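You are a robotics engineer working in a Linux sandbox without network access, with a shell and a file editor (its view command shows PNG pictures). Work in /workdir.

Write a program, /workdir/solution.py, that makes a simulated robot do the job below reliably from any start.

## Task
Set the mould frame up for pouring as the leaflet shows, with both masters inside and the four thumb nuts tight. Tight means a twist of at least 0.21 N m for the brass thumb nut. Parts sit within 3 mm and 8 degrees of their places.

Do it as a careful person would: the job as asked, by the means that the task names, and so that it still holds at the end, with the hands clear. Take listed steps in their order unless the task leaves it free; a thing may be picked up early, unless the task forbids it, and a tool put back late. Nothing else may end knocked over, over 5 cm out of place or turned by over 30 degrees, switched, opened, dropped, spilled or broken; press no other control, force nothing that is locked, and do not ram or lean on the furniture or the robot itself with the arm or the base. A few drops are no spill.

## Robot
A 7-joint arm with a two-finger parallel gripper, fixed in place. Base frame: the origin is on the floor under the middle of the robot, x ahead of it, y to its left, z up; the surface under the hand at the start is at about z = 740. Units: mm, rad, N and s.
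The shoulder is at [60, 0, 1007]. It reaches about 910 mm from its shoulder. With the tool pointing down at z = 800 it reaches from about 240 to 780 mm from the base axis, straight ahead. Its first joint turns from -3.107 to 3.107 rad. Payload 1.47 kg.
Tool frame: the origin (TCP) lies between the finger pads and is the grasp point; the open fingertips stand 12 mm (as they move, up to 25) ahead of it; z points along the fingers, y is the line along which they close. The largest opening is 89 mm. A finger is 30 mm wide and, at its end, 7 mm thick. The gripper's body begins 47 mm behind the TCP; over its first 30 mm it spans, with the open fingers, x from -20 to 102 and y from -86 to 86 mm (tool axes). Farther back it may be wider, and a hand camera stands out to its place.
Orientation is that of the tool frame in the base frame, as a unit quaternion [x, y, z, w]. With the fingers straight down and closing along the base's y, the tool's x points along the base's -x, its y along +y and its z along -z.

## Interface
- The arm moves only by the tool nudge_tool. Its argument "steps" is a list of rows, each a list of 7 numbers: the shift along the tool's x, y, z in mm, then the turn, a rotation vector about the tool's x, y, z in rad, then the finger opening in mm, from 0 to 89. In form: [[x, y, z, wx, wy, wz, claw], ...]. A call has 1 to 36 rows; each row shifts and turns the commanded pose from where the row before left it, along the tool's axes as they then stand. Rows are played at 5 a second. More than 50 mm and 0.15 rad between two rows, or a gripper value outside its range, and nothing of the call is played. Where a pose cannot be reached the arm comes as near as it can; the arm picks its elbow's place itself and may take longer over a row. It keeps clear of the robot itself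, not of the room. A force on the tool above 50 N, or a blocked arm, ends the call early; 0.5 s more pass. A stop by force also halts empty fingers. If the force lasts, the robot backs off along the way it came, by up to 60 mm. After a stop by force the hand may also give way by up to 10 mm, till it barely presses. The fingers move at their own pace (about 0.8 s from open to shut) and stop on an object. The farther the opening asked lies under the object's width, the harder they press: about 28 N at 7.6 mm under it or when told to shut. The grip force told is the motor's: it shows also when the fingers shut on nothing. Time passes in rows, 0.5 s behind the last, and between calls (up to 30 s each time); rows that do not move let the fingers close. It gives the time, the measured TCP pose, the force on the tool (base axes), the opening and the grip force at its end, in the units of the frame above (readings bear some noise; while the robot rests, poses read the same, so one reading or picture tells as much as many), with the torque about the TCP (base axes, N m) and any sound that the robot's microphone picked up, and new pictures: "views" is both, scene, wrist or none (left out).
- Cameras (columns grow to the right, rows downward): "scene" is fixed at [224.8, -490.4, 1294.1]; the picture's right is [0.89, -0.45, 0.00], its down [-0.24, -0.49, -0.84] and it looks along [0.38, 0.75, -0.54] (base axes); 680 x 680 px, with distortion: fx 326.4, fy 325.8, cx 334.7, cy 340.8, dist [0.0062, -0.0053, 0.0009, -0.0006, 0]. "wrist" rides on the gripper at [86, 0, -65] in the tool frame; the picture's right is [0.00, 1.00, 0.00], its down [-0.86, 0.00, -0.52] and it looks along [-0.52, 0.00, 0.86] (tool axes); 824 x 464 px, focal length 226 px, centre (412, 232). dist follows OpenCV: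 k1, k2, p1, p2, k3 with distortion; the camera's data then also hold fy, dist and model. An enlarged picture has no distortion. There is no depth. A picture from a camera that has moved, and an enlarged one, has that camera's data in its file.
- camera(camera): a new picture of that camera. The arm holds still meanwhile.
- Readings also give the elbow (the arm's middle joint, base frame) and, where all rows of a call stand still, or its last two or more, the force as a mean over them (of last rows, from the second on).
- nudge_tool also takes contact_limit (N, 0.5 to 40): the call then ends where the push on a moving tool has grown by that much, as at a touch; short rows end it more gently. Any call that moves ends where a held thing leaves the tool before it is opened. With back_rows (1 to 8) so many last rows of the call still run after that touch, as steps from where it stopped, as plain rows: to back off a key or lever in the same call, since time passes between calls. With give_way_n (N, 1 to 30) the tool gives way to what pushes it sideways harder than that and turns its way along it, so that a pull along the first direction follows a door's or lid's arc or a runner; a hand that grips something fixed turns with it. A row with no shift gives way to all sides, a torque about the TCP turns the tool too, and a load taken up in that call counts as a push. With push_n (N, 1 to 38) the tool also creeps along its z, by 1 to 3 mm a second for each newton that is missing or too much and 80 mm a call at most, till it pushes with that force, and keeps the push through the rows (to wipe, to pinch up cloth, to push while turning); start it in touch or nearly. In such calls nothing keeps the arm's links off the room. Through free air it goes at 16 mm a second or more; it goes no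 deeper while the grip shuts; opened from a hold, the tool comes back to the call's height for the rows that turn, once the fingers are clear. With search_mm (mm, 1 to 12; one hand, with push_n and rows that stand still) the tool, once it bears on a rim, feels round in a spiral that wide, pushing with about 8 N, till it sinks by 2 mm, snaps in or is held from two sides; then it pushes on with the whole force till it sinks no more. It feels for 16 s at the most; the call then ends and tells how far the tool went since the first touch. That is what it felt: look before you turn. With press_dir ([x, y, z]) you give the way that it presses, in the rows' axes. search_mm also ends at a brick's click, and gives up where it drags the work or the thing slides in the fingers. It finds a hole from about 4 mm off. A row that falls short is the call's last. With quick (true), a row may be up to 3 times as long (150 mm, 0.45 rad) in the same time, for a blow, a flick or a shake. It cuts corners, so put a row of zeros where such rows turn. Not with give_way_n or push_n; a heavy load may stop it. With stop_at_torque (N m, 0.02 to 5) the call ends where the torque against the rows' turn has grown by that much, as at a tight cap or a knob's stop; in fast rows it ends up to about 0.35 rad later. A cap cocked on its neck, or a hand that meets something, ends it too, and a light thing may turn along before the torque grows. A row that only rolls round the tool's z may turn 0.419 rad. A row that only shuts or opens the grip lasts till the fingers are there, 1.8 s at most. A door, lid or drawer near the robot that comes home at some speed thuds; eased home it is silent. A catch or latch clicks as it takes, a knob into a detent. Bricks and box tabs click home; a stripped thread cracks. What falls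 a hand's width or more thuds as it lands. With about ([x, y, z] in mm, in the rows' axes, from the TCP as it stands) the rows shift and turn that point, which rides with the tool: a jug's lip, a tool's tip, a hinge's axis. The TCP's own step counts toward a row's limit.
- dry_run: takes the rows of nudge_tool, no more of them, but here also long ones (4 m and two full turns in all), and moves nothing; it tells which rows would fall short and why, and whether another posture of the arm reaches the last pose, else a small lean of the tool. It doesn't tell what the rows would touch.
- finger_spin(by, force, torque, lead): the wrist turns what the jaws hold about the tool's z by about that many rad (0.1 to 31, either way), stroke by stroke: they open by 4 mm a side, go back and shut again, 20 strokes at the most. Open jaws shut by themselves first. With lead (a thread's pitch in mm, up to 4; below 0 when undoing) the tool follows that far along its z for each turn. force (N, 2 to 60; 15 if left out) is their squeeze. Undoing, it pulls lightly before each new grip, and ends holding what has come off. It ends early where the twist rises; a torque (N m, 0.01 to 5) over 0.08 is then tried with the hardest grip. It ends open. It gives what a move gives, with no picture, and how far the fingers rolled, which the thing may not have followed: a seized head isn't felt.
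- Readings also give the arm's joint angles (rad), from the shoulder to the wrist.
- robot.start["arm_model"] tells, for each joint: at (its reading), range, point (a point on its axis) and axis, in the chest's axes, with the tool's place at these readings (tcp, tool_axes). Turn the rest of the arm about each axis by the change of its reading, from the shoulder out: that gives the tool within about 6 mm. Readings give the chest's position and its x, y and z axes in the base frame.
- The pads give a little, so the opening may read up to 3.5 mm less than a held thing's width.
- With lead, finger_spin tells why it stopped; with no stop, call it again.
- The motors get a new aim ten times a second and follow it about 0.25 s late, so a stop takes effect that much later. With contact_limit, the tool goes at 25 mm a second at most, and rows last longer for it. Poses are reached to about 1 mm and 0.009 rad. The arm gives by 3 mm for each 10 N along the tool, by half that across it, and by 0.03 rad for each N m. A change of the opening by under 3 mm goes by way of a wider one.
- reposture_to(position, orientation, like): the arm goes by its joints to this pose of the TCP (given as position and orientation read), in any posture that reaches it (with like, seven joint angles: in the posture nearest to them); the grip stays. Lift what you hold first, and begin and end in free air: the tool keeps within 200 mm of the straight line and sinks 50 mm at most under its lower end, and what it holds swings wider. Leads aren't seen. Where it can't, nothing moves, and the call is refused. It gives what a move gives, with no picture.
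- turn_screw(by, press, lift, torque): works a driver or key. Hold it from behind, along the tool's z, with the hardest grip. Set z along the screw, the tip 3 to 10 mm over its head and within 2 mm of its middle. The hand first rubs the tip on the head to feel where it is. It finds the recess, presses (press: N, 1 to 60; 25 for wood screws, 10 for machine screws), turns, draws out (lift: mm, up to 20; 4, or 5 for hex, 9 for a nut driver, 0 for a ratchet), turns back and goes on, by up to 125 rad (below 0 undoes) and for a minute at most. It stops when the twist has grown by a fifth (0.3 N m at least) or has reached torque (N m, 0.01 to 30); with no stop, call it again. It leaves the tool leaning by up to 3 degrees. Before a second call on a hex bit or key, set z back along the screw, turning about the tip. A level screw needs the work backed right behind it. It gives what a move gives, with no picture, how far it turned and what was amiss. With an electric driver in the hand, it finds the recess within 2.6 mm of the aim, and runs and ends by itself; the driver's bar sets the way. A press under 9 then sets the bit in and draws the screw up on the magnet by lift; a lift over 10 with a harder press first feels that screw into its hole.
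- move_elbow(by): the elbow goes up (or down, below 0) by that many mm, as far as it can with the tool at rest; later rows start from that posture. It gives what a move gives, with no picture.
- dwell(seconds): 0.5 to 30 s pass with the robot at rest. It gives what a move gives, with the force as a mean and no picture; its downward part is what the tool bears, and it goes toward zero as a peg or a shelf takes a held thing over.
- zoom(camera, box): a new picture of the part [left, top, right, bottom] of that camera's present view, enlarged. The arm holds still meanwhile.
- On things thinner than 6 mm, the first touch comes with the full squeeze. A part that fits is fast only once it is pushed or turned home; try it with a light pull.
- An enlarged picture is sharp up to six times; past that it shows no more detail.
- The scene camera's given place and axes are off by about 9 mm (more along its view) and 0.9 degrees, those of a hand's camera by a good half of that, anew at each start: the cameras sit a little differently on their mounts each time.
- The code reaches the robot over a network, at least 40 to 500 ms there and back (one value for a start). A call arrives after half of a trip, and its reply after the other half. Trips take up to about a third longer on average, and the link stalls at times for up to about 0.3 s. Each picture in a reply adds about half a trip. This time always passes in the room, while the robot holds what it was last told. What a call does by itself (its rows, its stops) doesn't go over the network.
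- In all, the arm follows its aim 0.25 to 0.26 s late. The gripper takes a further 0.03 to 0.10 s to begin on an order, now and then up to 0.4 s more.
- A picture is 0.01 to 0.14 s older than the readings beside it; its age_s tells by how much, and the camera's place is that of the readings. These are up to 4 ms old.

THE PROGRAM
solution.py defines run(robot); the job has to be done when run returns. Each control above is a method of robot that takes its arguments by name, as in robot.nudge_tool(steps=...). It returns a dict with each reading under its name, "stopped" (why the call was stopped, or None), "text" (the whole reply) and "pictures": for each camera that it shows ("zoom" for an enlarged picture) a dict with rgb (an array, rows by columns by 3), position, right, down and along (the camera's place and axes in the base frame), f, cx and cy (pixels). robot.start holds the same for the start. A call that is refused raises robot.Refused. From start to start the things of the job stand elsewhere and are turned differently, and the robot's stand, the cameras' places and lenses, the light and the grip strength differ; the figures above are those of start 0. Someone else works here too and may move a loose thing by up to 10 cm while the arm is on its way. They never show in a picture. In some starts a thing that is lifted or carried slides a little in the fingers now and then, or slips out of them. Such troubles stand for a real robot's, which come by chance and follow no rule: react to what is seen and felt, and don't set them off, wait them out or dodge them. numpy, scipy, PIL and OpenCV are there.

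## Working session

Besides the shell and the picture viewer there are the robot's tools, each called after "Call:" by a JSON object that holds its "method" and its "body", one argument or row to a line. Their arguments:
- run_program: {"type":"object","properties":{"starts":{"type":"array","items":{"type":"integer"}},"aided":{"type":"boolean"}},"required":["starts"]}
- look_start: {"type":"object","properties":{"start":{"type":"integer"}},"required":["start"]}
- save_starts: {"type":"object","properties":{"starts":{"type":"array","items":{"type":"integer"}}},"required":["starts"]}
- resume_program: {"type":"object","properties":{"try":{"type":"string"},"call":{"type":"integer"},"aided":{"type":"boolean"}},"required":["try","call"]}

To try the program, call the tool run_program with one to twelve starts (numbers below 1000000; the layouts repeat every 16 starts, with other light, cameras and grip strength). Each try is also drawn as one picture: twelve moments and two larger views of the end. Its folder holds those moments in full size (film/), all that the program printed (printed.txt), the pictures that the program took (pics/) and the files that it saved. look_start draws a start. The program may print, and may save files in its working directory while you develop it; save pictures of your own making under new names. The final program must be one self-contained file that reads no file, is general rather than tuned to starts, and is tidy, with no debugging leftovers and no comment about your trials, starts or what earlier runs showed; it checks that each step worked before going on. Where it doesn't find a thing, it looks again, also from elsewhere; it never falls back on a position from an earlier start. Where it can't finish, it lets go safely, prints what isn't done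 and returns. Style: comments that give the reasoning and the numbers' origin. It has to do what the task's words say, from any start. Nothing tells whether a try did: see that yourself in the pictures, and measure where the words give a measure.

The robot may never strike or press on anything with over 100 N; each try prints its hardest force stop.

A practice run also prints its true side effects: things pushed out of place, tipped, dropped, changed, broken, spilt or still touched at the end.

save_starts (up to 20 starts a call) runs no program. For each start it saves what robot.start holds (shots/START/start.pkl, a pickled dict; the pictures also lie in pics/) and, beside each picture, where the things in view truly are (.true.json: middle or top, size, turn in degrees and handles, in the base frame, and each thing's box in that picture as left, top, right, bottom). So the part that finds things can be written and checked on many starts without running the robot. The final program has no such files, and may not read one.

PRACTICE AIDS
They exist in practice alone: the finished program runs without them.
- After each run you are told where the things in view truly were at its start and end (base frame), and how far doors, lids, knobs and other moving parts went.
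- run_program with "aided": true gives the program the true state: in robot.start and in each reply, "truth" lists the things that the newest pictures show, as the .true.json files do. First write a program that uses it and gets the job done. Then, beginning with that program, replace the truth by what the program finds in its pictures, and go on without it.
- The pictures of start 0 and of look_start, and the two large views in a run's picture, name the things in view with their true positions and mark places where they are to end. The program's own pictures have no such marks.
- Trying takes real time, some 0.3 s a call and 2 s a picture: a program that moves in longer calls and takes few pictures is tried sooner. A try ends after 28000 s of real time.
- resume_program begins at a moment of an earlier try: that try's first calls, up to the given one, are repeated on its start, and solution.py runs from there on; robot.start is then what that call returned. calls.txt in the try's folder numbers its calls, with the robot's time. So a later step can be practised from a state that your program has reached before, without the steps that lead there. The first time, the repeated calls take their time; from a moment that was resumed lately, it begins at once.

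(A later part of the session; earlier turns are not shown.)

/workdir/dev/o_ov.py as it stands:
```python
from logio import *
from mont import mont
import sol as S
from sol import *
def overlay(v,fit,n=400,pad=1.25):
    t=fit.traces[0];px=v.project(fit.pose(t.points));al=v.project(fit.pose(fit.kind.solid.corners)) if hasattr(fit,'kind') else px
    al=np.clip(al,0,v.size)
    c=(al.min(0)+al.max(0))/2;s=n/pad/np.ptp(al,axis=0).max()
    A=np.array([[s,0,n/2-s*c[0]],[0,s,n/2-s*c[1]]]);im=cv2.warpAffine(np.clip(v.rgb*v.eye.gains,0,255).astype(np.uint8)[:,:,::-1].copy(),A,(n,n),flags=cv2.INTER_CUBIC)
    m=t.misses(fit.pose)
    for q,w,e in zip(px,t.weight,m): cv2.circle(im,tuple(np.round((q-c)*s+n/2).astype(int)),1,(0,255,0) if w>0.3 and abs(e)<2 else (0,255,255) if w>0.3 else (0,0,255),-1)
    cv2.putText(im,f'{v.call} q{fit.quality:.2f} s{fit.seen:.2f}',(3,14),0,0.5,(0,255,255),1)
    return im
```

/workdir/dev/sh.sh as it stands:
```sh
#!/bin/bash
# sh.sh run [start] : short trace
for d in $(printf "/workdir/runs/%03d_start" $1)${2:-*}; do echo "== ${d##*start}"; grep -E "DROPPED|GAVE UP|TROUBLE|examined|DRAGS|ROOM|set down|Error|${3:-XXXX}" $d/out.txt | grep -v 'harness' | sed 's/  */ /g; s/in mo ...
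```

Call:
{"method": "run_program", "body": {
  "starts": [40,41,42,43,44,45,46,47]
}}

```text
start 40: the program ran to its end; ended at 1829 s after 773 calls; force stops 0; side effects: none; picture: runs/037_start40/film.png
truly, at the start (base frame, mm): mould frame base middle [403.0, 357.0, 788.0], turned -37.0 degrees; toadstool master middle [381.0, 171.0, 762.0], turned -94.0 degrees; acorn master middle [552.0, 43.0, 762.0], turned 2.0 degrees; blue register key middle [564.0, 137.0, 751.0], turned -43.0 degrees; blue register key middle [429.0, 204.0, 751.0], turned 102.0 degrees; blue register key middle [660.0, 288.0, 751.0], turned 54.0 degrees; blue register key middle [591.0, 118.0, 751.0], turned -7.0 degrees; slotted corner post middle [187.0, 388.0, 770.0], turned -28.0 degrees; slotted corner post middle [77.0, 502.0, 770.0], turned 71.0 degrees; slotted corner post middle [135.0, 559.0, 770.0], turned -170.0 degrees; slotted corner post middle [144.0, 455.0, 770.0], turned -100.0 degrees; short acrylic wall middle [504.0, 193.0, 778.0], turned -48.0 degrees; short acrylic wall middle [531.0, 218.0, 778.0], turned -48.0 degrees; long acrylic wall middle [558.0, 243.0, 778.0], turned -48.0 degrees; long acrylic wall middle [586.0, 268.0, 778.0], turned -48.0 degrees; teal top plate middle [268.0, 516.0, 758.0], turned -51.0 degrees
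truly, at the end (base frame, mm): mould frame base middle [402.0, 357.0, 788.0], turned -37.0 degrees; toadstool master middle [385.0, 370.0, 779.0], turned -101.0 degrees; acorn master middle [422.0, 343.0, 779.0], turned 45.0 degrees; blue register key middle [388.0, 405.0, 768.0], turned 91.0 degrees; blue register key middle [352.0, 357.0, 768.0], turned 85.0 degrees; blue register key middle [452.0, 357.0, 768.0], turned -101.0 degrees; blue register key middle [416.0, 309.0, 768.0], turned 106.0 degrees; slotted corner post middle [320.0, 356.0, 787.0], turned -38.0 degrees; slotted corner post middle [424.0, 277.0, 787.0], turned 54.0 degrees; slotted corner post middle [485.0, 358.0, 787.0], turned 53.0 degrees; slotted corner post middle [380.0, 436.0, 787.0], turned -127.0 degrees; short acrylic wall middle [350.0, 397.0, 787.0], turned 53.0 degrees; short acrylic wall middle [454.0, 319.0, 787.0], turned 53.0 degrees; long acrylic wall middle [372.0, 317.0, 787.0], turned -37.0 degrees; long acrylic wall middle [433.0, 397.0, 787.0], turned -37.0 degrees; teal top plate middle [403.0, 357.0, 821.0], turned -37.0 degrees
The mould frame is set up for pouring.
 1 troubles

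start 41: the program ran to its end; ended at 1548 s after 615 calls; force stops 0; side effects: none; picture: runs/037_start41/film.png
truly, at the start (base frame, mm): mould frame base middle [382.0, 281.0, 788.0], turned -36.0 degrees; toadstool master middle [396.0, 80.0, 762.0], turned 82.0 degrees; acorn master middle [568.0, 50.0, 762.0], turned -42.0 degrees; blue register key middle [277.0, 209.0, 751.0], turned -138.0 degrees; blue register key middle [511.0, -20.0, 751.0], turned -92.0 degrees; blue register key middle [298.0, 147.0, 751.0], turned -66.0 degrees; blue register key middle [431.0, 45.0, 751.0], turned -172.0 degrees; slotted corner post middle [107.0, 391.0, 770.0], turned 21.0 degrees; slotted corner post middle [117.0, 474.0, 770.0], turned -143.0 degrees; slotted corner post middle [141.0, 363.0, 770.0], turned -29.0 degrees; slotted corner post middle [346.0, 633.0, 770.0], turned 103.0 degrees; short acrylic wall middle [498.0, 128.0, 778.0], turned -45.0 degrees; short acrylic wall middle [524.0, 154.0, 778.0], turned -45.0 degrees; long acrylic wall middle [550.0, 180.0, 778.0], turned -45.0 degrees; long acrylic wall middle [576.0, 206.0, 778.0], turned -45.0 degrees; teal top plate middle [241.0, 425.0, 758.0], turned -36.0 degrees
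truly, at the end (base frame, mm): mould frame base middle [381.0, 281.0, 788.0], turned -36.0 degrees; toadstool master middle [363.0, 294.0, 779.0], turned 47.0 degrees; acorn master middle [400.0, 267.0, 779.0], turned 12.0 degrees; blue register key middle [366.0, 329.0, 768.0], turned -94.0 degrees; blue register key middle [431.0, 283.0, 768.0], turned 12.0 degrees; blue register key middle [331.0, 281.0, 768.0], turned -92.0 degrees; blue register key middle [396.0, 234.0, 768.0], turned -59.0 degrees; slotted corner post middle [358.0, 360.0, 787.0], turned -33.0 degrees; slotted corner post middle [404.0, 202.0, 787.0], turned -125.0 degrees; slotted corner post middle [299.0, 278.0, 787.0], turned -127.0 degrees; slotted corner post middle [463.0, 284.0, 787.0], turned 54.0 degrees; short acrylic wall middle [329.0, 319.0, 787.0], turned 54.0 degrees; short acrylic wall middle [434.0, 244.0, 787.0], turned 54.0 degrees; long acrylic wall middle [352.0, 240.0, 787.0], turned -36.0 degrees; long acrylic wall middle [411.0, 321.0, 787.0], turned -36.0 degrees; teal top plate middle [381.0, 281.0, 821.0], turned -36.0 degrees
The mould frame is set up for pouring.
 0 troubles

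start 42: the program ran to its end; ended at 1385 s after 658 calls; force stops 0; side effects: none; picture: runs/037_start42/film.png
truly, at the start (base frame, mm): mould frame base middle [367.0, 357.0, 788.0], turned -44.0 degrees; toadstool master middle [117.0, 352.0, 762.0], turned -117.0 degrees; acorn master middle [279.0, 265.0, 762.0], turned 124.0 degrees; blue register key middle [532.0, 94.0, 751.0], turned -116.0 degrees; blue register key middle [685.0, 291.0, 751.0], turned 134.0 degrees; blue register key middle [688.0, 174.0, 751.0], turned 168.0 degrees; blue register key middle [685.0, 118.0, 751.0], turned -17.0 degrees; slotted corner post middle [202.0, 273.0, 770.0], turned -154.0 degrees; slotted corner post middle [188.0, 625.0, 770.0], turned -59.0 degrees; slotted corner post middle [342.0, 186.0, 770.0], turned -55.0 degrees; slotted corner post middle [119.0, 431.0, 770.0], turned -168.0 degrees; short acrylic wall middle [456.0, 169.0, 778.0], turned -39.0 degrees; short acrylic wall middle [480.0, 198.0, 778.0], turned -39.0 degrees; long acrylic wall middle [503.0, 227.0, 778.0], turned -39.0 degrees; long acrylic wall middle [526.0, 255.0, 778.0], turned -39.0 degrees; teal top plate middle [215.0, 491.0, 758.0], turned -50.0 degrees
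truly, at the end (base frame, mm): mould frame base middle [366.0, 358.0, 788.0], turned -45.0 degrees; toadstool master middle [350.0, 373.0, 779.0], turned 138.0 degrees; acorn master middle [384.0, 341.0, 779.0], turned 121.0 degrees; blue register key middle [317.0, 364.0, 768.0], turned -88.0 degrees; blue register key middle [416.0, 351.0, 768.0], turned 170.0 degrees; blue register key middle [374.0, 309.0, 768.0], turned -123.0 degrees; blue register key middle [358.0, 407.0, 768.0], turned 49.0 degrees; slotted corner post middle [285.0, 368.0, 787.0], turned -134.0 degrees; slotted corner post middle [448.0, 347.0, 787.0], turned 137.0 degrees; slotted corner post middle [355.0, 439.0, 787.0], turned 41.0 degrees; slotted corner post middle [378.0, 276.0, 787.0], turned 133.0 degrees; short acrylic wall middle [320.0, 404.0, 787.0], turned 46.0 degrees; short acrylic wall middle [413.0, 312.0, 787.0], turned 46.0 degrees; long acrylic wall middle [331.0, 323.0, 787.0], turned 136.0 degrees; long acrylic wall middle [401.0, 392.0, 787.0], turned 135.0 degrees; teal top plate middle [367.0, 358.0, 821.0], turned -44.0 degrees
The mould frame is set up for pouring.
 0 troubles

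start 43: the program ran to its end; ended at 1644 s after 680 calls; force stops 0; side effects: none; picture: runs/037_start43/film.png
truly, at the start (base frame, mm): mould frame base middle [443.0, 262.0, 788.0], turned -45.0 degrees; toadstool master middle [202.0, 294.0, 762.0], turned 41.0 degrees; acorn master middle [264.0, 230.0, 762.0], turned -125.0 degrees; blue register key middle [302.0, 267.0, 751.0], turned -128.0 degrees; blue register key middle [718.0, 70.0, 751.0], turned 157.0 degrees; blue register key middle [324.0, 146.0, 751.0], turned -36.0 degrees; blue register key middle [494.0, -25.0, 751.0], turned -24.0 degrees; slotted corner post middle [156.0, 325.0, 770.0], turned 147.0 degrees; slotted corner post middle [178.0, 444.0, 770.0], turned -116.0 degrees; slotted corner post middle [177.0, 382.0, 770.0], turned 121.0 degrees; slotted corner post middle [409.0, 104.0, 770.0], turned 18.0 degrees; short acrylic wall middle [513.0, 36.0, 778.0], turned -54.0 degrees; short acrylic wall middle [543.0, 58.0, 778.0], turned -54.0 degrees; long acrylic wall middle [573.0, 80.0, 778.0], turned -54.0 degrees; long acrylic wall middle [603.0, 101.0, 778.0], turned -54.0 degrees; teal top plate middle [305.0, 410.0, 758.0], turned -42.0 degrees
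truly, at the end (base frame, mm): mould frame base middle [442.0, 261.0, 788.0], turned -46.0 degrees; toadstool master middle [426.0, 277.0, 779.0], turned -121.0 degrees; acorn master middle [459.0, 244.0, 779.0], turned -109.0 degrees; blue register key middle [435.0, 311.0, 768.0], turned -85.0 degrees; blue register key middle [491.0, 254.0, 768.0], turned 152.0 degrees; blue register key middle [392.0, 269.0, 768.0], turned -52.0 degrees; blue register key middle [448.0, 212.0, 768.0], turned 11.0 degrees; slotted corner post middle [360.0, 273.0, 787.0], turned 131.0 degrees; slotted corner post middle [523.0, 249.0, 787.0], turned 44.0 degrees; slotted corner post middle [451.0, 179.0, 787.0], turned 137.0 degrees; slotted corner post middle [432.0, 343.0, 787.0], turned 134.0 degrees; short acrylic wall middle [396.0, 308.0, 787.0], turned 44.0 degrees; short acrylic wall middle [487.0, 215.0, 787.0], turned 44.0 degrees; long acrylic wall middle [405.0, 226.0, 787.0], turned -46.0 degrees; long acrylic wall middle [478.0, 295.0, 787.0], turned -46.0 degrees; teal top plate middle [442.0, 262.0, 821.0], turned -46.0 degrees
The mould frame is set up for pouring.
 0 troubles

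start 44: the program ran to its end; ended at 1617 s after 671 calls; force stops 0; side effects: none; picture: runs/037_start44/film.png
truly, at the start (base frame, mm): mould frame base middle [396.0, 378.0, 788.0], turned -136.0 degrees; toadstool master middle [311.0, 269.0, 762.0], turned 160.0 degrees; acorn master middle [359.0, 230.0, 762.0], turned -46.0 degrees; blue register key middle [506.0, 46.0, 751.0], turned 152.0 degrees; blue register key middle [470.0, 106.0, 751.0], turned -36.0 degrees; blue register key middle [634.0, 133.0, 751.0], turned 30.0 degrees; blue register key middle [428.0, 133.0, 751.0], turned -57.0 degrees; slotted corner post middle [246.0, 346.0, 770.0], turned 47.0 degrees; slotted corner post middle [236.0, 280.0, 770.0], turned -124.0 degrees; slotted corner post middle [137.0, 425.0, 770.0], turned -101.0 degrees; slotted corner post middle [397.0, 188.0, 770.0], turned 9.0 degrees; short acrylic wall middle [483.0, 189.0, 778.0], turned -33.0 degrees; short acrylic wall middle [503.0, 220.0, 778.0], turned -33.0 degrees; long acrylic wall middle [523.0, 251.0, 778.0], turned -33.0 degrees; long acrylic wall middle [544.0, 282.0, 778.0], turned -33.0 degrees; teal top plate middle [242.0, 532.0, 758.0], turned -69.0 degrees
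truly, at the end (base frame, mm): mould frame base middle [396.0, 378.0, 788.0], turned -136.0 degrees; toadstool master middle [411.0, 394.0, 779.0], turned 164.0 degrees; acorn master middle [378.0, 362.0, 779.0], turned -31.0 degrees; blue register key middle [346.0, 373.0, 768.0], turned 136.0 degrees; blue register key middle [446.0, 384.0, 768.0], turned -62.0 degrees; blue register key middle [388.0, 330.0, 768.0], turned 113.0 degrees; blue register key middle [404.0, 427.0, 768.0], turned -62.0 degrees; slotted corner post middle [315.0, 369.0, 787.0], turned 43.0 degrees; slotted corner post middle [408.0, 460.0, 787.0], turned -49.0 degrees; slotted corner post middle [384.0, 298.0, 787.0], turned -135.0 degrees; slotted corner post middle [477.0, 388.0, 787.0], turned -47.0 degrees; short acrylic wall middle [443.0, 424.0, 787.0], turned 134.0 degrees; short acrylic wall middle [349.0, 334.0, 787.0], turned 134.0 degrees; long acrylic wall middle [362.0, 415.0, 787.0], turned 44.0 degrees; long acrylic wall middle [431.0, 343.0, 787.0], turned 44.0 degrees; teal top plate middle [396.0, 378.0, 821.0], turned 44.0 degrees
The mould frame is set up for pouring.
 1 troubles

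start 45: the program ran to its end; ended at 2339 s after 1753 calls; force stops 1, the hardest at 50 N; side effects: frame stand tipped; frame stand on the floor; frame stand was pushed out of place; picture: runs/037_start45/film.png
truly, at the start (base frame, mm): mould frame base middle [438.0, -82.0, 788.0], turned -90.0 degrees; toadstool master middle [343.0, 155.0, 762.0], turned 66.0 degrees; acorn master middle [334.0, 72.0, 762.0], turned -161.0 degrees; blue register key middle [326.0, -72.0, 751.0], turned 168.0 degrees; blue register key middle [298.0, -6.0, 751.0], turned 18.0 degrees; blue register key middle [333.0, -111.0, 751.0], turned -73.0 degrees; blue register key middle [660.0, -381.0, 751.0], turned -48.0 degrees; slotted corner post middle [385.0, 265.0, 770.0], turned -86.0 degrees; slotted corner post middle [335.0, 24.0, 770.0], turned -179.0 degrees; slotted corner post middle [339.0, 209.0, 770.0], turned 108.0 degrees; slotted corner post middle [336.0, -161.0, 770.0], turned 169.0 degrees; short acrylic wall middle [400.0, -318.0, 778.0], turned -75.0 degrees; short acrylic wall middle [436.0, -308.0, 778.0], turned -75.0 degrees; long acrylic wall middle [471.0, -299.0, 778.0], turned -75.0 degrees; long acrylic wall middle [507.0, -290.0, 778.0], turned -75.0 degrees; teal top plate middle [458.0, 149.0, 758.0], turned -90.0 degrees
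truly, at the end (base frame, mm): mould frame base middle [438.0, -82.0, 788.0], turned -90.0 degrees; toadstool master middle [439.0, -61.0, 779.0], turned -105.0 degrees; acorn master middle [439.0, -106.0, 779.0], turned 109.0 degrees; blue register key middle [408.0, -43.0, 768.0], turned -21.0 degrees; blue register key middle [469.0, -121.0, 768.0], turned -147.0 degrees; slotted corner post middle [488.0, -147.0, 787.0], turned 90.0 degrees; slotted corner post middle [388.0, -18.0, 787.0], turned -180.0 degrees; slotted corner post middle [389.0, -147.0, 787.0], turned 90.0 degrees; slotted corner post middle [488.0, -17.0, 787.0], turned -179.0 degrees; short acrylic wall middle [378.0, -311.0, 762.0], turned -74.0 degrees; short acrylic wall middle [410.0, -305.0, 778.0], turned -74.0 degrees; long acrylic wall middle [443.0, -295.0, 777.0], turned -74.0 degrees; long acrylic wall middle [481.0, -284.0, 778.0], turned -74.0 degrees; teal top plate middle [458.0, 149.0, 758.0], turned -90.0 degrees; brass thumb nut middle [431.0, -445.0, 747.0], turned 71.0 degrees; brass thumb nut middle [314.0, -304.0, 747.0], turned 66.0 degrees
Stopped: the fingers did not close on the short wall.
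 13 troubles

start 46: the program ran to its end; ended at 1502 s after 662 calls; force stops 0; side effects: none; picture: runs/037_start46/film.png
truly, at the start (base frame, mm): mould frame base middle [479.0, 371.0, 788.0], turned -50.0 degrees; toadstool master middle [393.0, 282.0, 762.0], turned -177.0 degrees; acorn master middle [556.0, 97.0, 762.0], turned -68.0 degrees; blue register key middle [325.0, 380.0, 751.0], turned -141.0 degrees; blue register key middle [767.0, 123.0, 751.0], turned -33.0 degrees; blue register key middle [340.0, 300.0, 751.0], turned -169.0 degrees; slotted corner post middle [265.0, 354.0, 770.0], turned -92.0 degrees; slotted corner post middle [198.0, 478.0, 770.0], turned -95.0 degrees; slotted corner post middle [125.0, 502.0, 770.0], turned -66.0 degrees; slotted corner post middle [455.0, 235.0, 770.0], turned -113.0 degrees; short acrylic wall middle [559.0, 211.0, 778.0], turned -51.0 degrees; short acrylic wall middle [588.0, 235.0, 778.0], turned -51.0 degrees; long acrylic wall middle [617.0, 258.0, 778.0], turned -51.0 degrees; long acrylic wall middle [646.0, 281.0, 778.0], turned -51.0 degrees; teal top plate middle [324.0, 515.0, 758.0], turned -40.0 degrees; orange pouring cone middle [425.0, 740.0, 765.0], turned 163.0 degrees
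truly, at the end (base frame, mm): mould frame base middle [478.0, 371.0, 788.0], turned -50.0 degrees; toadstool master middle [464.0, 388.0, 779.0], turned -107.0 degrees; acorn master middle [494.0, 353.0, 779.0], turned -38.0 degrees; blue register key middle [476.0, 421.0, 768.0], turned -112.0 degrees; blue register key middle [481.0, 320.0, 768.0], turned -84.0 degrees; blue register key middle [430.0, 382.0, 768.0], turned -131.0 degrees; blue register key middle [528.0, 359.0, 768.0], turned -131.0 degrees; slotted corner post middle [398.0, 389.0, 787.0], turned -143.0 degrees; slotted corner post middle [481.0, 289.0, 787.0], turned -138.0 degrees; slotted corner post middle [558.0, 353.0, 787.0], turned 130.0 degrees; slotted corner post middle [475.0, 453.0, 787.0], turned -48.0 degrees; short acrylic wall middle [437.0, 421.0, 787.0], turned 40.0 degrees; short acrylic wall middle [519.0, 321.0, 787.0], turned 40.0 degrees; long acrylic wall middle [439.0, 339.0, 787.0], turned 130.0 degrees; long acrylic wall middle [516.0, 403.0, 787.0], turned 129.0 degrees; teal top plate middle [478.0, 371.0, 821.0], turned -50.0 degrees
The mould frame is set up for pouring.
 0 troubles

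start 47: the program ran to its end; ended at 1746 s after 638 calls; force stops 0; side effects: none; picture: runs/037_start47/film.png
truly, at the start (base frame, mm): mould frame base middle [479.0, 27.0, 788.0], turned -83.0 degrees; toadstool master middle [349.0, 59.0, 762.0], turned 82.0 degrees; acorn master middle [334.0, 263.0, 762.0], turned 47.0 degrees; blue register key middle [635.0, -223.0, 751.0], turned -60.0 degrees; blue register key middle [510.0, -363.0, 751.0], turned -48.0 degrees; blue register key middle [680.0, -223.0, 751.0], turned -135.0 degrees; blue register key middle [404.0, -311.0, 751.0], turned 14.0 degrees; slotted corner post middle [399.0, 347.0, 770.0], turned -108.0 degrees; slotted corner post middle [332.0, 180.0, 770.0], turned -68.0 degrees; slotted corner post middle [521.0, 341.0, 770.0], turned 169.0 degrees; slotted corner post middle [377.0, 154.0, 770.0], turned 65.0 degrees; short acrylic wall middle [440.0, -191.0, 778.0], turned -110.0 degrees; short acrylic wall middle [474.0, -204.0, 778.0], turned -110.0 degrees; long acrylic wall middle [509.0, -217.0, 778.0], turned -110.0 degrees; long acrylic wall middle [544.0, -230.0, 778.0], turned -110.0 degrees; teal top plate middle [517.0, 224.0, 758.0], turned -94.0 degrees
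truly, at the end (base frame, mm): mould frame base middle [478.0, 28.0, 788.0], turned -83.0 degrees; toadstool master middle [475.0, 50.0, 779.0], turned 179.0 degrees; acorn master middle [482.0, 4.0, 779.0], turned 15.0 degrees; blue register key middle [453.0, -16.0, 768.0], turned -144.0 degrees; blue register key middle [503.0, 72.0, 768.0], turned 29.0 degrees; blue register key middle [513.0, -8.0, 768.0], turned -49.0 degrees; blue register key middle [443.0, 64.0, 768.0], turned 52.0 degrees; slotted corner post middle [437.0, -42.0, 787.0], turned -175.0 degrees; slotted corner post middle [421.0, 87.0, 787.0], turned -82.0 degrees; slotted corner post middle [536.0, -31.0, 787.0], turned 97.0 degrees; slotted corner post middle [520.0, 99.0, 787.0], turned 7.0 degrees; short acrylic wall middle [470.0, 93.0, 787.0], turned 7.0 degrees; short acrylic wall middle [486.0, -37.0, 787.0], turned 7.0 degrees; long acrylic wall middle [429.0, 22.0, 787.0], turned -83.0 degrees; long acrylic wall middle [528.0, 34.0, 787.0], turned -83.0 degrees; teal top plate middle [479.0, 29.0, 821.0], turned -83.0 degrees
The mould frame is set up for pouring.
 0 troubles
```

```bash
cd /workdir; cd dev; ./sh.sh 37 40; ./sh.sh 37 44; grep -h contents ../runs/037_start*/out.txt | awk '{print $3,$4,$(NF-1),$NF}' | sort | awk '{a[$1]=a[$1]" "$3"/"$4} END{for(k in a) print k,a[k]}'; grep -n -E "state 10|state 9" ../runs/037_start45/out.txt | head -3
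```

```text
== 40
 255 TROUBLE the toadstool master does not sit in its place | 1.7
 302 examined toadstool master [392.6 376.7 777. ] 64 0.79 0.79 0.98
 323 set down 0 [570.9 104.5 762.3] [ 0.7 -1. 0.1] 62 True [-0.1 1. -0. 1.2 0.7 1.7 -2.5]
 662 set down 0 [569.5 104.7 746.6] [-0.6 -0.9 -0.1] 12 True [ 0.3 0.4 -0.1 2.3 0.1 0.3 -0.1]
 713 set down 0 [571.5 105.4 747. ] [ 1.4 -0.3 0.4] 12 True [ 0.1 0.4 0.1 2.2 -0.1 0.3 0.1]
== 44
 503 TROUBLE the arm was stopped on its way: stopped in row 5: the held thing left the tool; the commanded pos
 533 examined thumb nut [648.7 71.5 747.5] 0 0.79 0.79 1.0
 611 set down 0 [556.7 92.2 746.5] [ 0.3 0.8 -0.2] 12 True [ 0.1 0.6 0.1 1.8 -0.1 0.9 0. ]
acorn  0.95/1.0 0.97/1.0 0.98/1.0 0.98/1.0 0.98/1.0 0.99/1.0 0.99/1.0
toadstool  0.77/1.0 0.77/1.0 0.79/1.0 0.79/1.0 0.81/1.0 0.81/1.0 0.82/1.0
blue  0.88/0.85 0.88/0.86 0.88/0.88 0.88/0.88 0.9/0.86 0.9/0.86 0.9/0.88 0.9/0.88 0.93/0.83 0.93/0.85 0.94/0.87 0.95/0.85 0.96/0.86 0.96/0.9 0.97/0.85 0.97/0.89 0.98/0.85 0.98/0.85 0.98/0.85 0.98/0.87 0.98/0.87 0.98/0.88 1.0/0.85 1.0/0.85 1.0/0.86 1.0/0.86 1.0/0.87 1.0/0.88
262: 780 state 9 t 1000.9
281: 824 state 10 t 1066.8
355: 972 state 10 t 1262.3
```

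View /workdir/runs/037_start45/film.png

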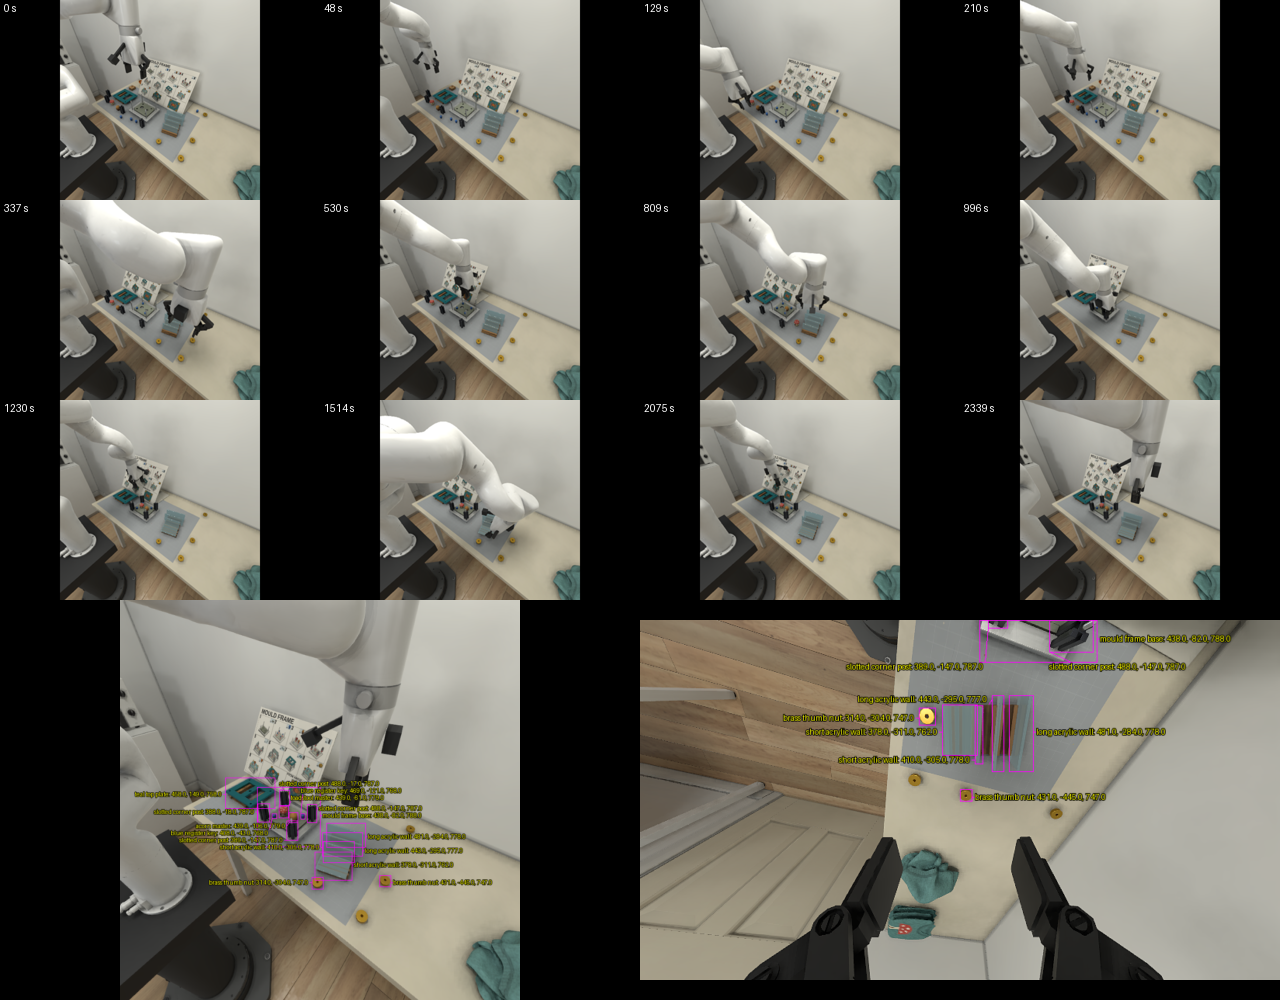

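```bash
cd /workdir/dev; W=170 ./sh.sh 37 45 "rack|short wall|state|relax"
```

```text
== 45
 3 relax False [-1.611 -0.908 0.756 2.173 0.576 1.695 2.164]
 7 relaxed [-0.4 -0. -0. 1.8 0. 1.3 2.8] None
 64 rack 0.6 [-45. 21. 0.] 104.0
 67 rack 0.67 [0. 0. 0.] 104.0
 67 state 0 t 75.4
 95 state 1 t 115.9
 114 examined blue key [325.7 -72. 751.5] 180 0.0 0.0 1.0
 114 TROUBLE the blue key is not where it was | 27.7
 145 examined blue key [338.3 -14.4 751.8] 0 0.99 0.99 0.96
 145 state 1 t 177.1
 151 TROUBLE the hand touched something on its way down to the blue key | stopped in row 3: the force on the tool 28.2
 183 examined blue key [338.4 -14.3 751.7] 0 1.0 1.0 0.98
 183 state 1 t 234.9
 206 state 2 t 268.0
 230 state 3 t 297.5
 232 TROUBLE the arm was stopped on its way: stopped in row 4: the force on the tool changed by as much as was asked; the commanded pose now lies on the row's line, as fa
 280 examined funnel [ 660.6 -434.9 757.5] 43 0.06 0.06 0.94
 304 examined funnel [ 667.3 -433.7 758.2] 39 0.08 0.08 0.97
 316 examined funnel [ 664.2 -439. 757.8] 43 0.06 0.06 0.96
 328 examined funnel [545.1 -20.1 781.3] 108 0.12 0.13 0.86
 354 examined funnel [330.3 67.6 790.6] 170 0.13 0.14 0.96
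 354 state 3 t 465.7
 384 state 4 t 511.7
 412 state 5 t 544.8
 462 TROUBLE the toadstool master finds no way into its place | 32.2
 504 TROUBLE the toadstool master finds no way into its place | 32.2
 546 TROUBLE the toadstool master finds no way into its place | 32.2
 555 set down 0 [ 400.4 -225.8 763.7] [0. 0.4 1.5] 1 True [-0.2 0.2 -0.4 2.5 0.1 0.6 0.7]
 604 examined funnel [ 437.6 -100.5 809.3] 170 0.13 0.17 0.96
 628 examined funnel [ 399.8 -225.8 777.4] 69 0.0 0.0 0.8
 640 examined funnel [550.3 -21.8 786.8] 132 0.11 0.11 0.67
 679 examined funnel [ 660.7 -434.7 758. ] 43 0.06 0.06 0.95
 679 state 5 t 871.2
 704 state 6 t 904.4
 729 state 7 t 935.8
 754 state 8 t 966.5
 780 state 9 t 1000.9
 824 state 10 t 1066.8
 829 short wall [ 400. -317. 778.] seen [-0.2 -0.8 0. ] 0.83 0.64 w 5 19 tilt 0 0 gap 11.2
 833 TROUBLE the arm was stopped on its way: stopped in row 4: the held thing left the tool; the commanded pose is now the measured one | stopped in row 4: the held thing
 852 survey lacks ['short wall', 'funnel'] 11
 868 survey lacks ['short wall', 'funnel'] 11
 880 examined short wall [ 403.8 -313.6 762.2] 89 0.87 0.87 0.67
 880 relax False [ 1.11 -0.379 -1.862 2.073 -0.175 1.107 1.091]
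 884 relaxed [-0.4 -0. -0.4 1.9 -0. 1.3 1. ] None
 920 examined funnel [ 398.9 -317.3 773.1] 180 0.0 0.0 0.17
 946 examined funnel [ 433.4 -109. 809.4] 169 0.1 0.12 0.92
 958 examined funnel [549.3 -20.3 782.2] 123 0.1 0.12 0.68
 972 examined funnel [ 668. -435.4 755.8] 53 0.06 0.06 0.93
 972 state 10 t 1262.3
 975 rack 0.57 [ 2. -1. 0.] 106.0
 975 rack [ 0.1 -0.1 0. ] 0.011 0.77 0.33
 979 short wall [ 404. -314. 762.] seen [-5. 1.1 0. ] 0.06 0.99 w 59.0 73.0 tilt 90 28 gap 0.9
 992 examined short wall [ 385.9 -308.4 762.3] 90 0.75 0.75 0.92
 995 rack 0.54 [-16. 5. 0.] 104.0
 995 rack [-15.3 5. 0. ] -0.008 0.34 0.45
 999 short wall [ 386. -308. 762.] seen [0.1 0.1 0. ] 0.84 1.0 w 59.0 73.0 tilt 90 22 gap 1.1
1000 TROUBLE the hand touched something on its way down to the short wall | stopped in row 5: the force on the tool 73.6
1018 there short wall [0. 0. 0.]
1018 survey lacks ['short wall', 'funnel'] 10
1034 survey lacks ['short wall', 'funnel'] 10
1047 examined short wall [ 385.8 -308.6 762.5] 90 0.69 0.69 0.99
1059 examined short wall [ 457.2 -308.4 777.3] 8 0.74 0.74 0.58
1096 examined funnel [ 390.4 -307.2 772.8] 180 0.0 0.0 0.16
1108 examined funnel [ 432.9 -107.6 810.1] 167 0.1 0.14 0.96
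1133 examined funnel [549.3 -19.8 782.2] 122 0.1 0.1 0.64
1145 examined funnel [ 660.5 -435.7 755.5] 69 0.06 0.06 0.93
1145 state 10 t 1498.1
1148 rack 0.58 [-14. 4. 0.] 104.0
1148 rack [-14.8 5.2 0. ] -0.006 0.47 0.49
1152 short wall [ 386. -309. 763.] seen [0.3 0.1 0. ] 0.92 1.0 w 59.0 73.0 tilt 90 28 gap 1.9
1155 TROUBLE the fingers did not close on the short wall | 72.7
1174 survey lacks ['short wall', 'funnel'] 11
1191 survey lacks ['short wall', 'funnel'] 11
1204 examined short wall [ 384.9 -308.8 762.6] 90 0.68 0.68 0.99
1216 examined funnel [ 434. -446.2 756.5] 49 0.07 0.07 0.95
1228 examined funnel [ 433.5 -108.5 808.8] 170 0.14 0.17 0.96
1240 examined funnel [ 390.3 -307.4 773. ] 180 0.0 0.0 0.16
1277 examined funnel [555.8 -23.2 785.6] 69 0.07 0.09 0.85
1289 examined funnel [ 661.3 -433.5 756.1] 69 0.06 0.06 0.96
1289 state 10 t 1697.4
1292 rack 0.58 [17. 14. 0.] 104.0
1292 rack [17.9 14.5 0. ] -0.003 0.27 0.63
1296 short wall [ 385. -309. 763.] seen [ 0.1 -0.2 0. ] 0.94 0.95 w 59.0 73.0 tilt 90 62 gap 1.1
1300 TROUBLE the fingers did not close on the short wall | 72.9
1319 survey lacks ['short wall', 'funnel'] 11
1336 survey lacks ['short wall', 'funnel'] 11
1349 examined short wall [ 383. -308.7 762.8] 90 0.64 0.64 0.99
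1386 examined funnel [ 389.4 -307.6 773.1] 180 0.0 0.0 0.17
1411 examined funnel [ 434.7 -108.7 808.3] 169 0.13 0.15 0.96
1423 examined funnel [556.7 -21.1 782. ] 80 0.09 0.09 0.84
1436 examined funnel [ 660.4 -434.1 758.4] 49 0.06 0.06 0.96
1436 state 10 t 1895.7
1439 rack 0.58 [-20. 5. 0.] 104.0
1439 rack [-20. 5.1 0. ] -0.003 0.36 0.53
1443 short wall [ 383. -309. 763.] seen [-0.5 0. 0. ] 0.89 1.0 w 59.0 73.0 tilt 90 28 gap 1.1
1447 TROUBLE the fingers did not close on the short wall | 72.9
1465 survey lacks ['short wall', 'funnel'] 11
1481 survey lacks ['short wall', 'funnel'] 11
1493 examined short wall [ 381. -310.1 762.3] 90 0.66 0.66 0.99
1493 relax False [ 1.051 -0.307 -1.861 2.114 -0.093 1.089 1.021]
1497 relaxed [-0.7 -0. -0. 1.8 -0. 1.3 1. ] None
1509 examined funnel [ 377.6 -309.5 761. ] 69 0.0 0.0 0.46
1533 examined funnel [ 378.5 -309.9 773.3] 180 0.0 0.0 0.17
1557 examined funnel [ 441. -106.4 807.9] 163 0.1 0.12 0.9
1569 examined funnel [548. -21.7 782.6] 40 0.12 0.12 0.91
1581 examined funnel [ 660.7 -435.9 755.7] 69 0.06 0.06 0.94
1581 state 10 t 2095.7
1584 rack 0.57 [-22. 4. 0.] 104.0
1584 rack [-21.4 3.8 0. ] 0.005 0.28 0.66
1588 short wall [ 381. -310. 762.] seen [-4. -0.7 0. ] 0.82 0.97 w 59.0 66.0 tilt 90 28 gap 3.1
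1589 TROUBLE the hand touched something on its way down to the short wall | stopped in row 5: the force on the tool 65.9
1608 there short wall [0.4 0.43 0.12]
1608 survey lacks ['short wall', 'funnel'] 11
1624 there short wall [0.14 0.4 0.43]
1624 survey lacks ['short wall', 'long wall', 'funnel'] 10
1637 examined short wall [ 376.7 -311.8 762.4] 90 0.67 0.67 0.92
1637 relax False [ 0.944 -0.393 -1.745 2.124 -0.194 1.105 1.1 ]
1641 relaxed [-0.7 -0. -0.1 1.8 -0. 1.3 1. ] None
1653 examined long wall [ 480.5 -283.9 777.9] 0 0.73 0.73 0.79
1689 examined funnel [ 385.5 -308.9 772.8] 180 0.0 0.0 0.17
1701 examined funnel [ 432.6 -108. 809.5] 169 0.12 0.15 0.96
1726 examined funnel [544.1 -20.6 767.2] 22 0.12 0.12 0.94
1739 examined funnel [ 660.4 -435.3 756.4] 69 0.05 0.05 0.96
1739 state 10 t 2310.4
1742 rack 0.57 [10. 14. 0.] 106.0
1742 rack [10.3 14.4 0. ] 0.028 0.37 0.58
1746 short wall [ 377. -312. 762.] seen [ 0.8 -0.1 0. ] 0.94 0.95 w 59.0 73.0 tilt 90 62 gap 3.6
1751 TROUBLE the fingers did not close on the short wall | 72.8
Stopped: the fingers did not close on the short wall.
Not fitted: short wall, short wall, long wall, long wall, top plate, thumb nut, thumb nut, thumb nut, thumb nut, funnel.
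```

```bash
cd /workdir/dev; sed -n 1,125p ../runs/037_start45/out.txt | grep -v lead | cut -c1-170; cat ../runs/037_start45/printed.txt | head
```

```text
   3    relax False [-1.611 -0.908  0.756  2.173  0.576  1.695  2.164]
   7    relaxed [-0.4 -0.  -0.   1.8  0.   1.3  2.8] None
  64 rack 0.6 [-45.  21.   0.] 104.0
  67 rack 0.67 [0. 0. 0.] 104.0
  67 survey lacks [] 23
  67 state 0 t 75.4
  71 blue key [297.  -5. 751.] seen [ 0.  -0.5  0. ] 1.0 0.33 w 14 28 tilt 0 0 gap 15.2
  75    width 13.6 [0.  0.  0.1] [ 0.4 -0.1  0. ] 19.9 [ 0.2 -0.3 -0.2  3.  -0.2  0.4 -0.4]
  80    base [ 0.08 -0.11  0.  ] 1 0.98 1.0
  82    hold [0.21 0.23 0.15] [-0.33  0.25  0.5 ] 13.0 1.0 1.0 
  86    first [ 0.  -0.1  7.4]
  89    touch 3 [-0.5 -0.5  4.1]
  90    down [-0.6 -0.2  0.2] [ 1. -0.  0.] False
  95    base [ 0.03 -0.03  0.  ] -2 0.98 0.95
  95    sits [ 0.03 -0.11 -0.58] -0.6 1.0 0.53
  95 state 1 t 115.9
  99 blue key [326. -72. 751.] seen [0. 0. 0.] 0.0 1.0 w 14 28 tilt 0 0 gap 14.6
 114      fits (array([326., -72., 752.]), 180, np.float64(0.0)) (array([326., -72., 746.]), 90, np.float64(0.0)) (array([326., -72., 752.]), 0, np.float64(0.0))
 114      fits (array([326., -72., 752.]), 180, np.float64(0.0)) (array([326., -72., 746.]), 90, np.float64(0.0)) (array([326., -72., 752.]), 0, np.float64(0.0))
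 114      fits (array([326., -72., 752.]), 180, np.float64(0.0))
 114    examined blue key [326. -72. 740.] [325.7 -72.  751.5] 180 0.0 0.0 1.0
 114 TROUBLE the blue key is not where it was |  27.7
 145      likely [338. -14. 752.] 2 0.82
 145      likely [339. -15. 753.] 174 0.8
 145      likely [339. -14. 753.] 4 0.79
 145      likely [338. -14. 755.] 179 0.79
 145      likely [338. -14. 752.] 175 0.78
 145      likely [339. -15. 755.] 177 0.76
 145      fits (array([338., -14., 752.]), 1, np.float64(1.0)) (array([338., -14., 752.]), 1, np.float64(1.0)) (array([338., -14., 752.]), 1, np.float64(1.0))
 145      fits (array([338., -14., 752.]), 1, np.float64(1.0)) (array([338., -14., 752.]), 1, np.float64(1.0)) (array([338., -14., 752.]), 1, np.float64(1.0))
 145      fits (array([338., -14., 752.]), 1, np.float64(1.0))
 145    examined blue key [338. -14. 740.] [338.3 -14.4 751.8] 0 0.99 0.99 0.96
 145 survey lacks [] 22
 145 state 1 t 177.1
 150 blue key [338. -14. 752.] seen [ 0.1 -0.5  0. ] 1.0 1.0 w 14 28 tilt 0 0 gap 3.3
 151 TROUBLE the hand touched something on its way down to the blue key | stopped in row 3: the force on the tool  28.2
 183      likely [339. -14. 752.] 2 0.84
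 183      likely [339. -15. 754.] 170 0.82
 183      likely [339. -15. 754.] 0 0.82
 183      likely [338. -14. 754.] 176 0.81
 183      likely [338. -15. 755.] 171 0.8
 183      likely [339. -15. 755.] 180 0.79
 183      fits (array([338., -14., 752.]), 0, np.float64(1.0)) (array([338., -14., 752.]), 1, np.float64(1.0)) (array([338., -14., 752.]), 1, np.float64(0.99))
 183      fits (array([338., -14., 752.]), 1, np.float64(0.99)) (array([338., -14., 752.]), 1, np.float64(0.99)) (array([338., -14., 752.]), 1, np.float64(0.99))
 183      fits (array([338., -14., 752.]), 1, np.float64(0.99))
 183    examined blue key [338. -14. 740.] [338.4 -14.3 751.7] 0 1.0 1.0 0.98
 183 survey lacks [] 22
 183 state 1 t 234.9
 187 blue key [338. -14. 752.] seen [ 0.3 -0.4  0. ] 1.0 1.0 w 14 28 tilt 0 0 gap 3.9
 189    width 13.6 [0.1 0.  0.1] [ 0.1 -0.3 -0.2] 19.9 [-0.2 -0.2  0.2  2.9  0.1  0.4 -1. ]
 194    base [-0.25 -0.03  0.  ] 1 0.93 0.88
 196    hold [ 0.15  0.24 -0.02] [ 0.32  0.24 -0.21] 3.0 0.88 0.89 
 200    first [0.2 0.1 4.2]
 200    touch 0 [0.2 0.1 4.2]
 201    down [ 0.1 -0.1  0.5] [0. 1. 1.] True
 206    base [ 0.16 -0.19  0.  ] -1 1.0 0.88
 206    sits [-0.08  0.19 -0.16] -0.2 0.98 0.91
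 206 state 2 t 268.0
 210 blue key [ 333. -111.  751.] seen [0.3 0.6 0. ] 0.79 0.49 w 14 28 tilt 0 0 gap 8.9
 214    width 13.5 [-0.  -0.1 -0. ] [-0.8  0.   0.2] 20.4 [-0.9 -0.2  0.5  2.9  0.2  0.4  1. ]
 219    base [-0.05  0.64  0.  ] 0 1.0 0.87
 221    hold [-0.03  0.07  0.12] [-0.38  0.09  0.37] 12.0 0.91 0.96 
 224    first [-0.2 -0.4  4.2]
 224    touch 0 [-0.2 -0.4  4.2]
 225    down [-0.2 -0.3  0.1] [-0. -0.  1.] False
 230    base [ 0.27 -0.33  0.  ] 0 0.99 0.84
 230    sits [-0.09  0.18 -0.6 ] -0.6 1.0 0.51
 230 state 3 t 297.5
 232 TROUBLE the arm was stopped on its way: stopped in row 4: the force on the tool changed by as much as was asked; the commanded pose now lies on the row's line, as fa
 251      there funnel [0. 0. 0.]
 251      there wooden block [0. 0. 0.]
 251 survey lacks ['funnel'] 19
 268 survey lacks ['funnel'] 19
 280      likely [ 664. -435.  758.] 42 0.18
 280      likely [ 662. -431.  759.] 58 0.17
 280      likely [ 664. -432.  759.] 53 0.17
 280      likely [ 664. -433.  758.] 34 0.17
 280      likely [ 663. -435.  754.] 168 0.17
 280      likely [ 664. -437.  758.] 39 0.17
 280      fits (array([ 661., -434.,  758.]), 95, np.float64(0.06)) (array([ 661., -433.,  757.]), 52, np.float64(0.06)) (array([ 661., -435.,  758.]), 66, np.float64(0.0
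 280      fits (array([ 660., -435.,  758.]), 66, np.float64(0.06)) (array([ 661., -435.,  758.]), 43, np.float64(0.06)) (array([ 661., -433.,  757.]), 52, np.float64(0.0
 280      fits (array([ 661., -435.,  757.]), 43, np.float64(0.06))
 280    examined funnel [ 654. -433.  740.] [ 660.6 -434.9  757.5] 43 0.06 0.06 0.94
 304      likely [ 665. -435.  758.] 42 0.19
 304      likely [ 665. -435.  758.] 36 0.19
 304      likely [ 665. -437.  758.] 35 0.19
 304      likely [ 667. -433.  756.] 29 0.19
 304      likely [ 664. -436.  758.] 40 0.19
 304      likely [ 665. -434.  760.] 44 0.19
 304      fits (array([ 667., -434.,  758.]), 39, np.float64(0.07)) (array([ 663., -435.,  770.]), 8, np.float64(0.06)) (array([ 663., -435.,  771.]), 7, np.float64(0.06)
 304      fits (array([ 667., -434.,  758.]), 39, np.float64(0.08)) (array([ 667., -433.,  758.]), 81, np.float64(0.07)) (array([ 663., -435.,  770.]), 8, np.float64(0.07
 304      fits (array([ 667., -434.,  758.]), 39, np.float64(0.08))
 304    examined funnel [ 661. -381.  740.] [ 667.3 -433.7  758.2] 39 0.08 0.08 0.97
 316      likely [ 666. -435.  757.] 28 0.18
 316      likely [ 665. -434.  757.] 33 0.18
 316      likely [ 664. -438.  758.] 44 0.18
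 316      likely [ 663. -437.  757.] 167 0.18
 316      likely [ 662. -435.  757.] 27 0.18
 316      likely [ 663. -436.  758.] 34 0.18
 316      fits (array([ 664., -439.,  758.]), 44, np.float64(0.06)) (array([ 664., -434.,  756.]), 35, np.float64(0.06)) (array([ 663., -432.,  764.]), 168, np.float64(0.
 316      fits (array([ 664., -439.,  758.]), 43, np.float64(0.06)) (array([ 664., -434.,  756.]), 34, np.float64(0.06)) (array([ 663., -431.,  757.]), 34, np.float64(0.0
 316      fits (array([ 664., -439.,  758.]), 43, np.float64(0.06))
 316    examined funnel [ 621. -406.  740.] [ 664.2 -439.   757.8] 43 0.06 0.06 0.96
 328      likely [544. -21. 782.] 129 0.17
 328      likely [545. -21. 786.] 140 0.17
 328      likely [543. -23. 785.] 126 0.17
 328      likely [537. -21. 782.] 38 0.17
 328      likely [546. -20. 783.] 107 0.16
 328      likely [544. -20. 782.] 91 0.16
 328      fits (array([545., -20., 782.]), 109, np.float64(0.12)) (array([545., -20., 782.]), 88, np.float64(0.11)) (array([544., -19., 782.]), 115, np.float64(0.11))
 328      fits (array([545., -20., 781.]), 108, np.float64(0.12)) (array([546., -22., 781.]), 116, np.float64(0.11)) (array([546., -21., 781.]), 122, np.float64(0.11))
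 328      fits (array([545., -20., 781.]), 108, np.float64(0.12))
 328    examined funnel [541. -22. 740.] [545.1 -20.1 781.3] 108 0.12 0.13 0.86
 354      likely [330.  70. 780.] 170 0.2
 354      likely [332.  73. 780.] 158 0.2
Stopped: the fingers did not close on the short wall.
 13 troubles
```

```bash
cd /workdir/dev; cat o_log.py o_map.py o_pic.py; ls ../runs/037_start45/film
```

```text
import sys; from logio import *
L=load(sys.argv[1],False)
for i in range(int(sys.argv[2]),min(len(L),int(sys.argv[3])+1)):
    n,kw,r=L[i]
    if 'position' in r: print(i,n[:6],len(kw.get('steps',[])),{k:v for k,v in kw.items() if k not in('steps','press_dir','seconds')},r['t'],r['position'],r.get('mean force',r['force']),r['torque'],r['grip_width'],r['grasp_force'],(r['stopped'] or '')[:60],[l for l in r['text'].split('\n') if 'sound' in l or 'hear' in l] or '')
    else: print(i,n)
from o_ov import *
import sys
exec(open('/workdir/dev/t_state.py').read())
class B: pass
def bench_of(name):
    class Eye_: pass
    b=S.Bench.__new__(S.Bench); b.eye=Eye_(); b.load=None; b.failed_grips=[]; b.last=None; restore(b,name); return b
def draw(b,extra=(),n=700):
    im=np.full((n,n,3),255,np.uint8); s=n/1100
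    def px(p): return np.stack([(550-p[...,1])*s,(1050-p[...,0])*s],-1).astype(np.int32)
    for t in b.things():
        for pc in t.kind.solid.pieces: cv2.polylines(im,[cv2.convexHull(px(t.pose(pc)))],True,(0,0,0) if t not in b.fitted else (0,130,0),1)
        cv2.putText(im,t.kind.name.split()[-1][:4] if 'master' not in t.kind.name else t.kind.name[:4],tuple(int(v) for v in px(t.pose.p)+(5,-5)),0,0.35,(200,0,0),1)
    for pts in extra:
        for q in px(pts): cv2.circle(im,tuple(int(v) for v in q),1,(0,0,255),-1)
    cv2.circle(im,tuple(int(v) for v in px(SHOULDER)),5,(0,0,255),-1)
    return im
if __name__=='__main__':
    ims=[]
    for a in sys.argv[1:]:
        run,_,st=a.partition(':'); b=bench_of(rundir(run).split('/')[-1]+'/'+(st or 'cal')+'.pkl')
        print(a,'base in leaflet',b.leaflet.pose.inv()(b.base.pose.p),'leaf',b.leaflet.pose.p,b.leaflet.pose.yaw/DEG,'base yaw',b.base.pose.yaw/DEG)
        ims.append(draw(b))
    mont(ims,'/tmp/m.png',2)
import sys; from logio import *; from mont import mont
ims=[]
for a in sys.argv[3:]:
    run,idx=a.split(':'); L=load(run,False)
    for i in map(int,idx.split(',')):
        while not L[i][2].get('pictures'): i-=1
        p=list(L[i][2]['pictures'].values())[-1]; im=cv2.imdecode(p['jpg'],1); im=cv2.resize(im,(824,464),interpolation=cv2.INTER_AREA); cv2.putText(im,f'{run}:{i}',(5,22),0,0.8,(0,255,255),2); ims.append(im)
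mont(ims,'/tmp/m.png',int(sys.argv[1]),float(sys.argv[2]))
00_0s.png
01_48s.png
02_129s.png
03_210s.png
04_337s.png
05_530s.png
06_809s.png
07_996s.png
08_1230s.png
09_1514s.png
10_2075s.png
11_2339s.png
```

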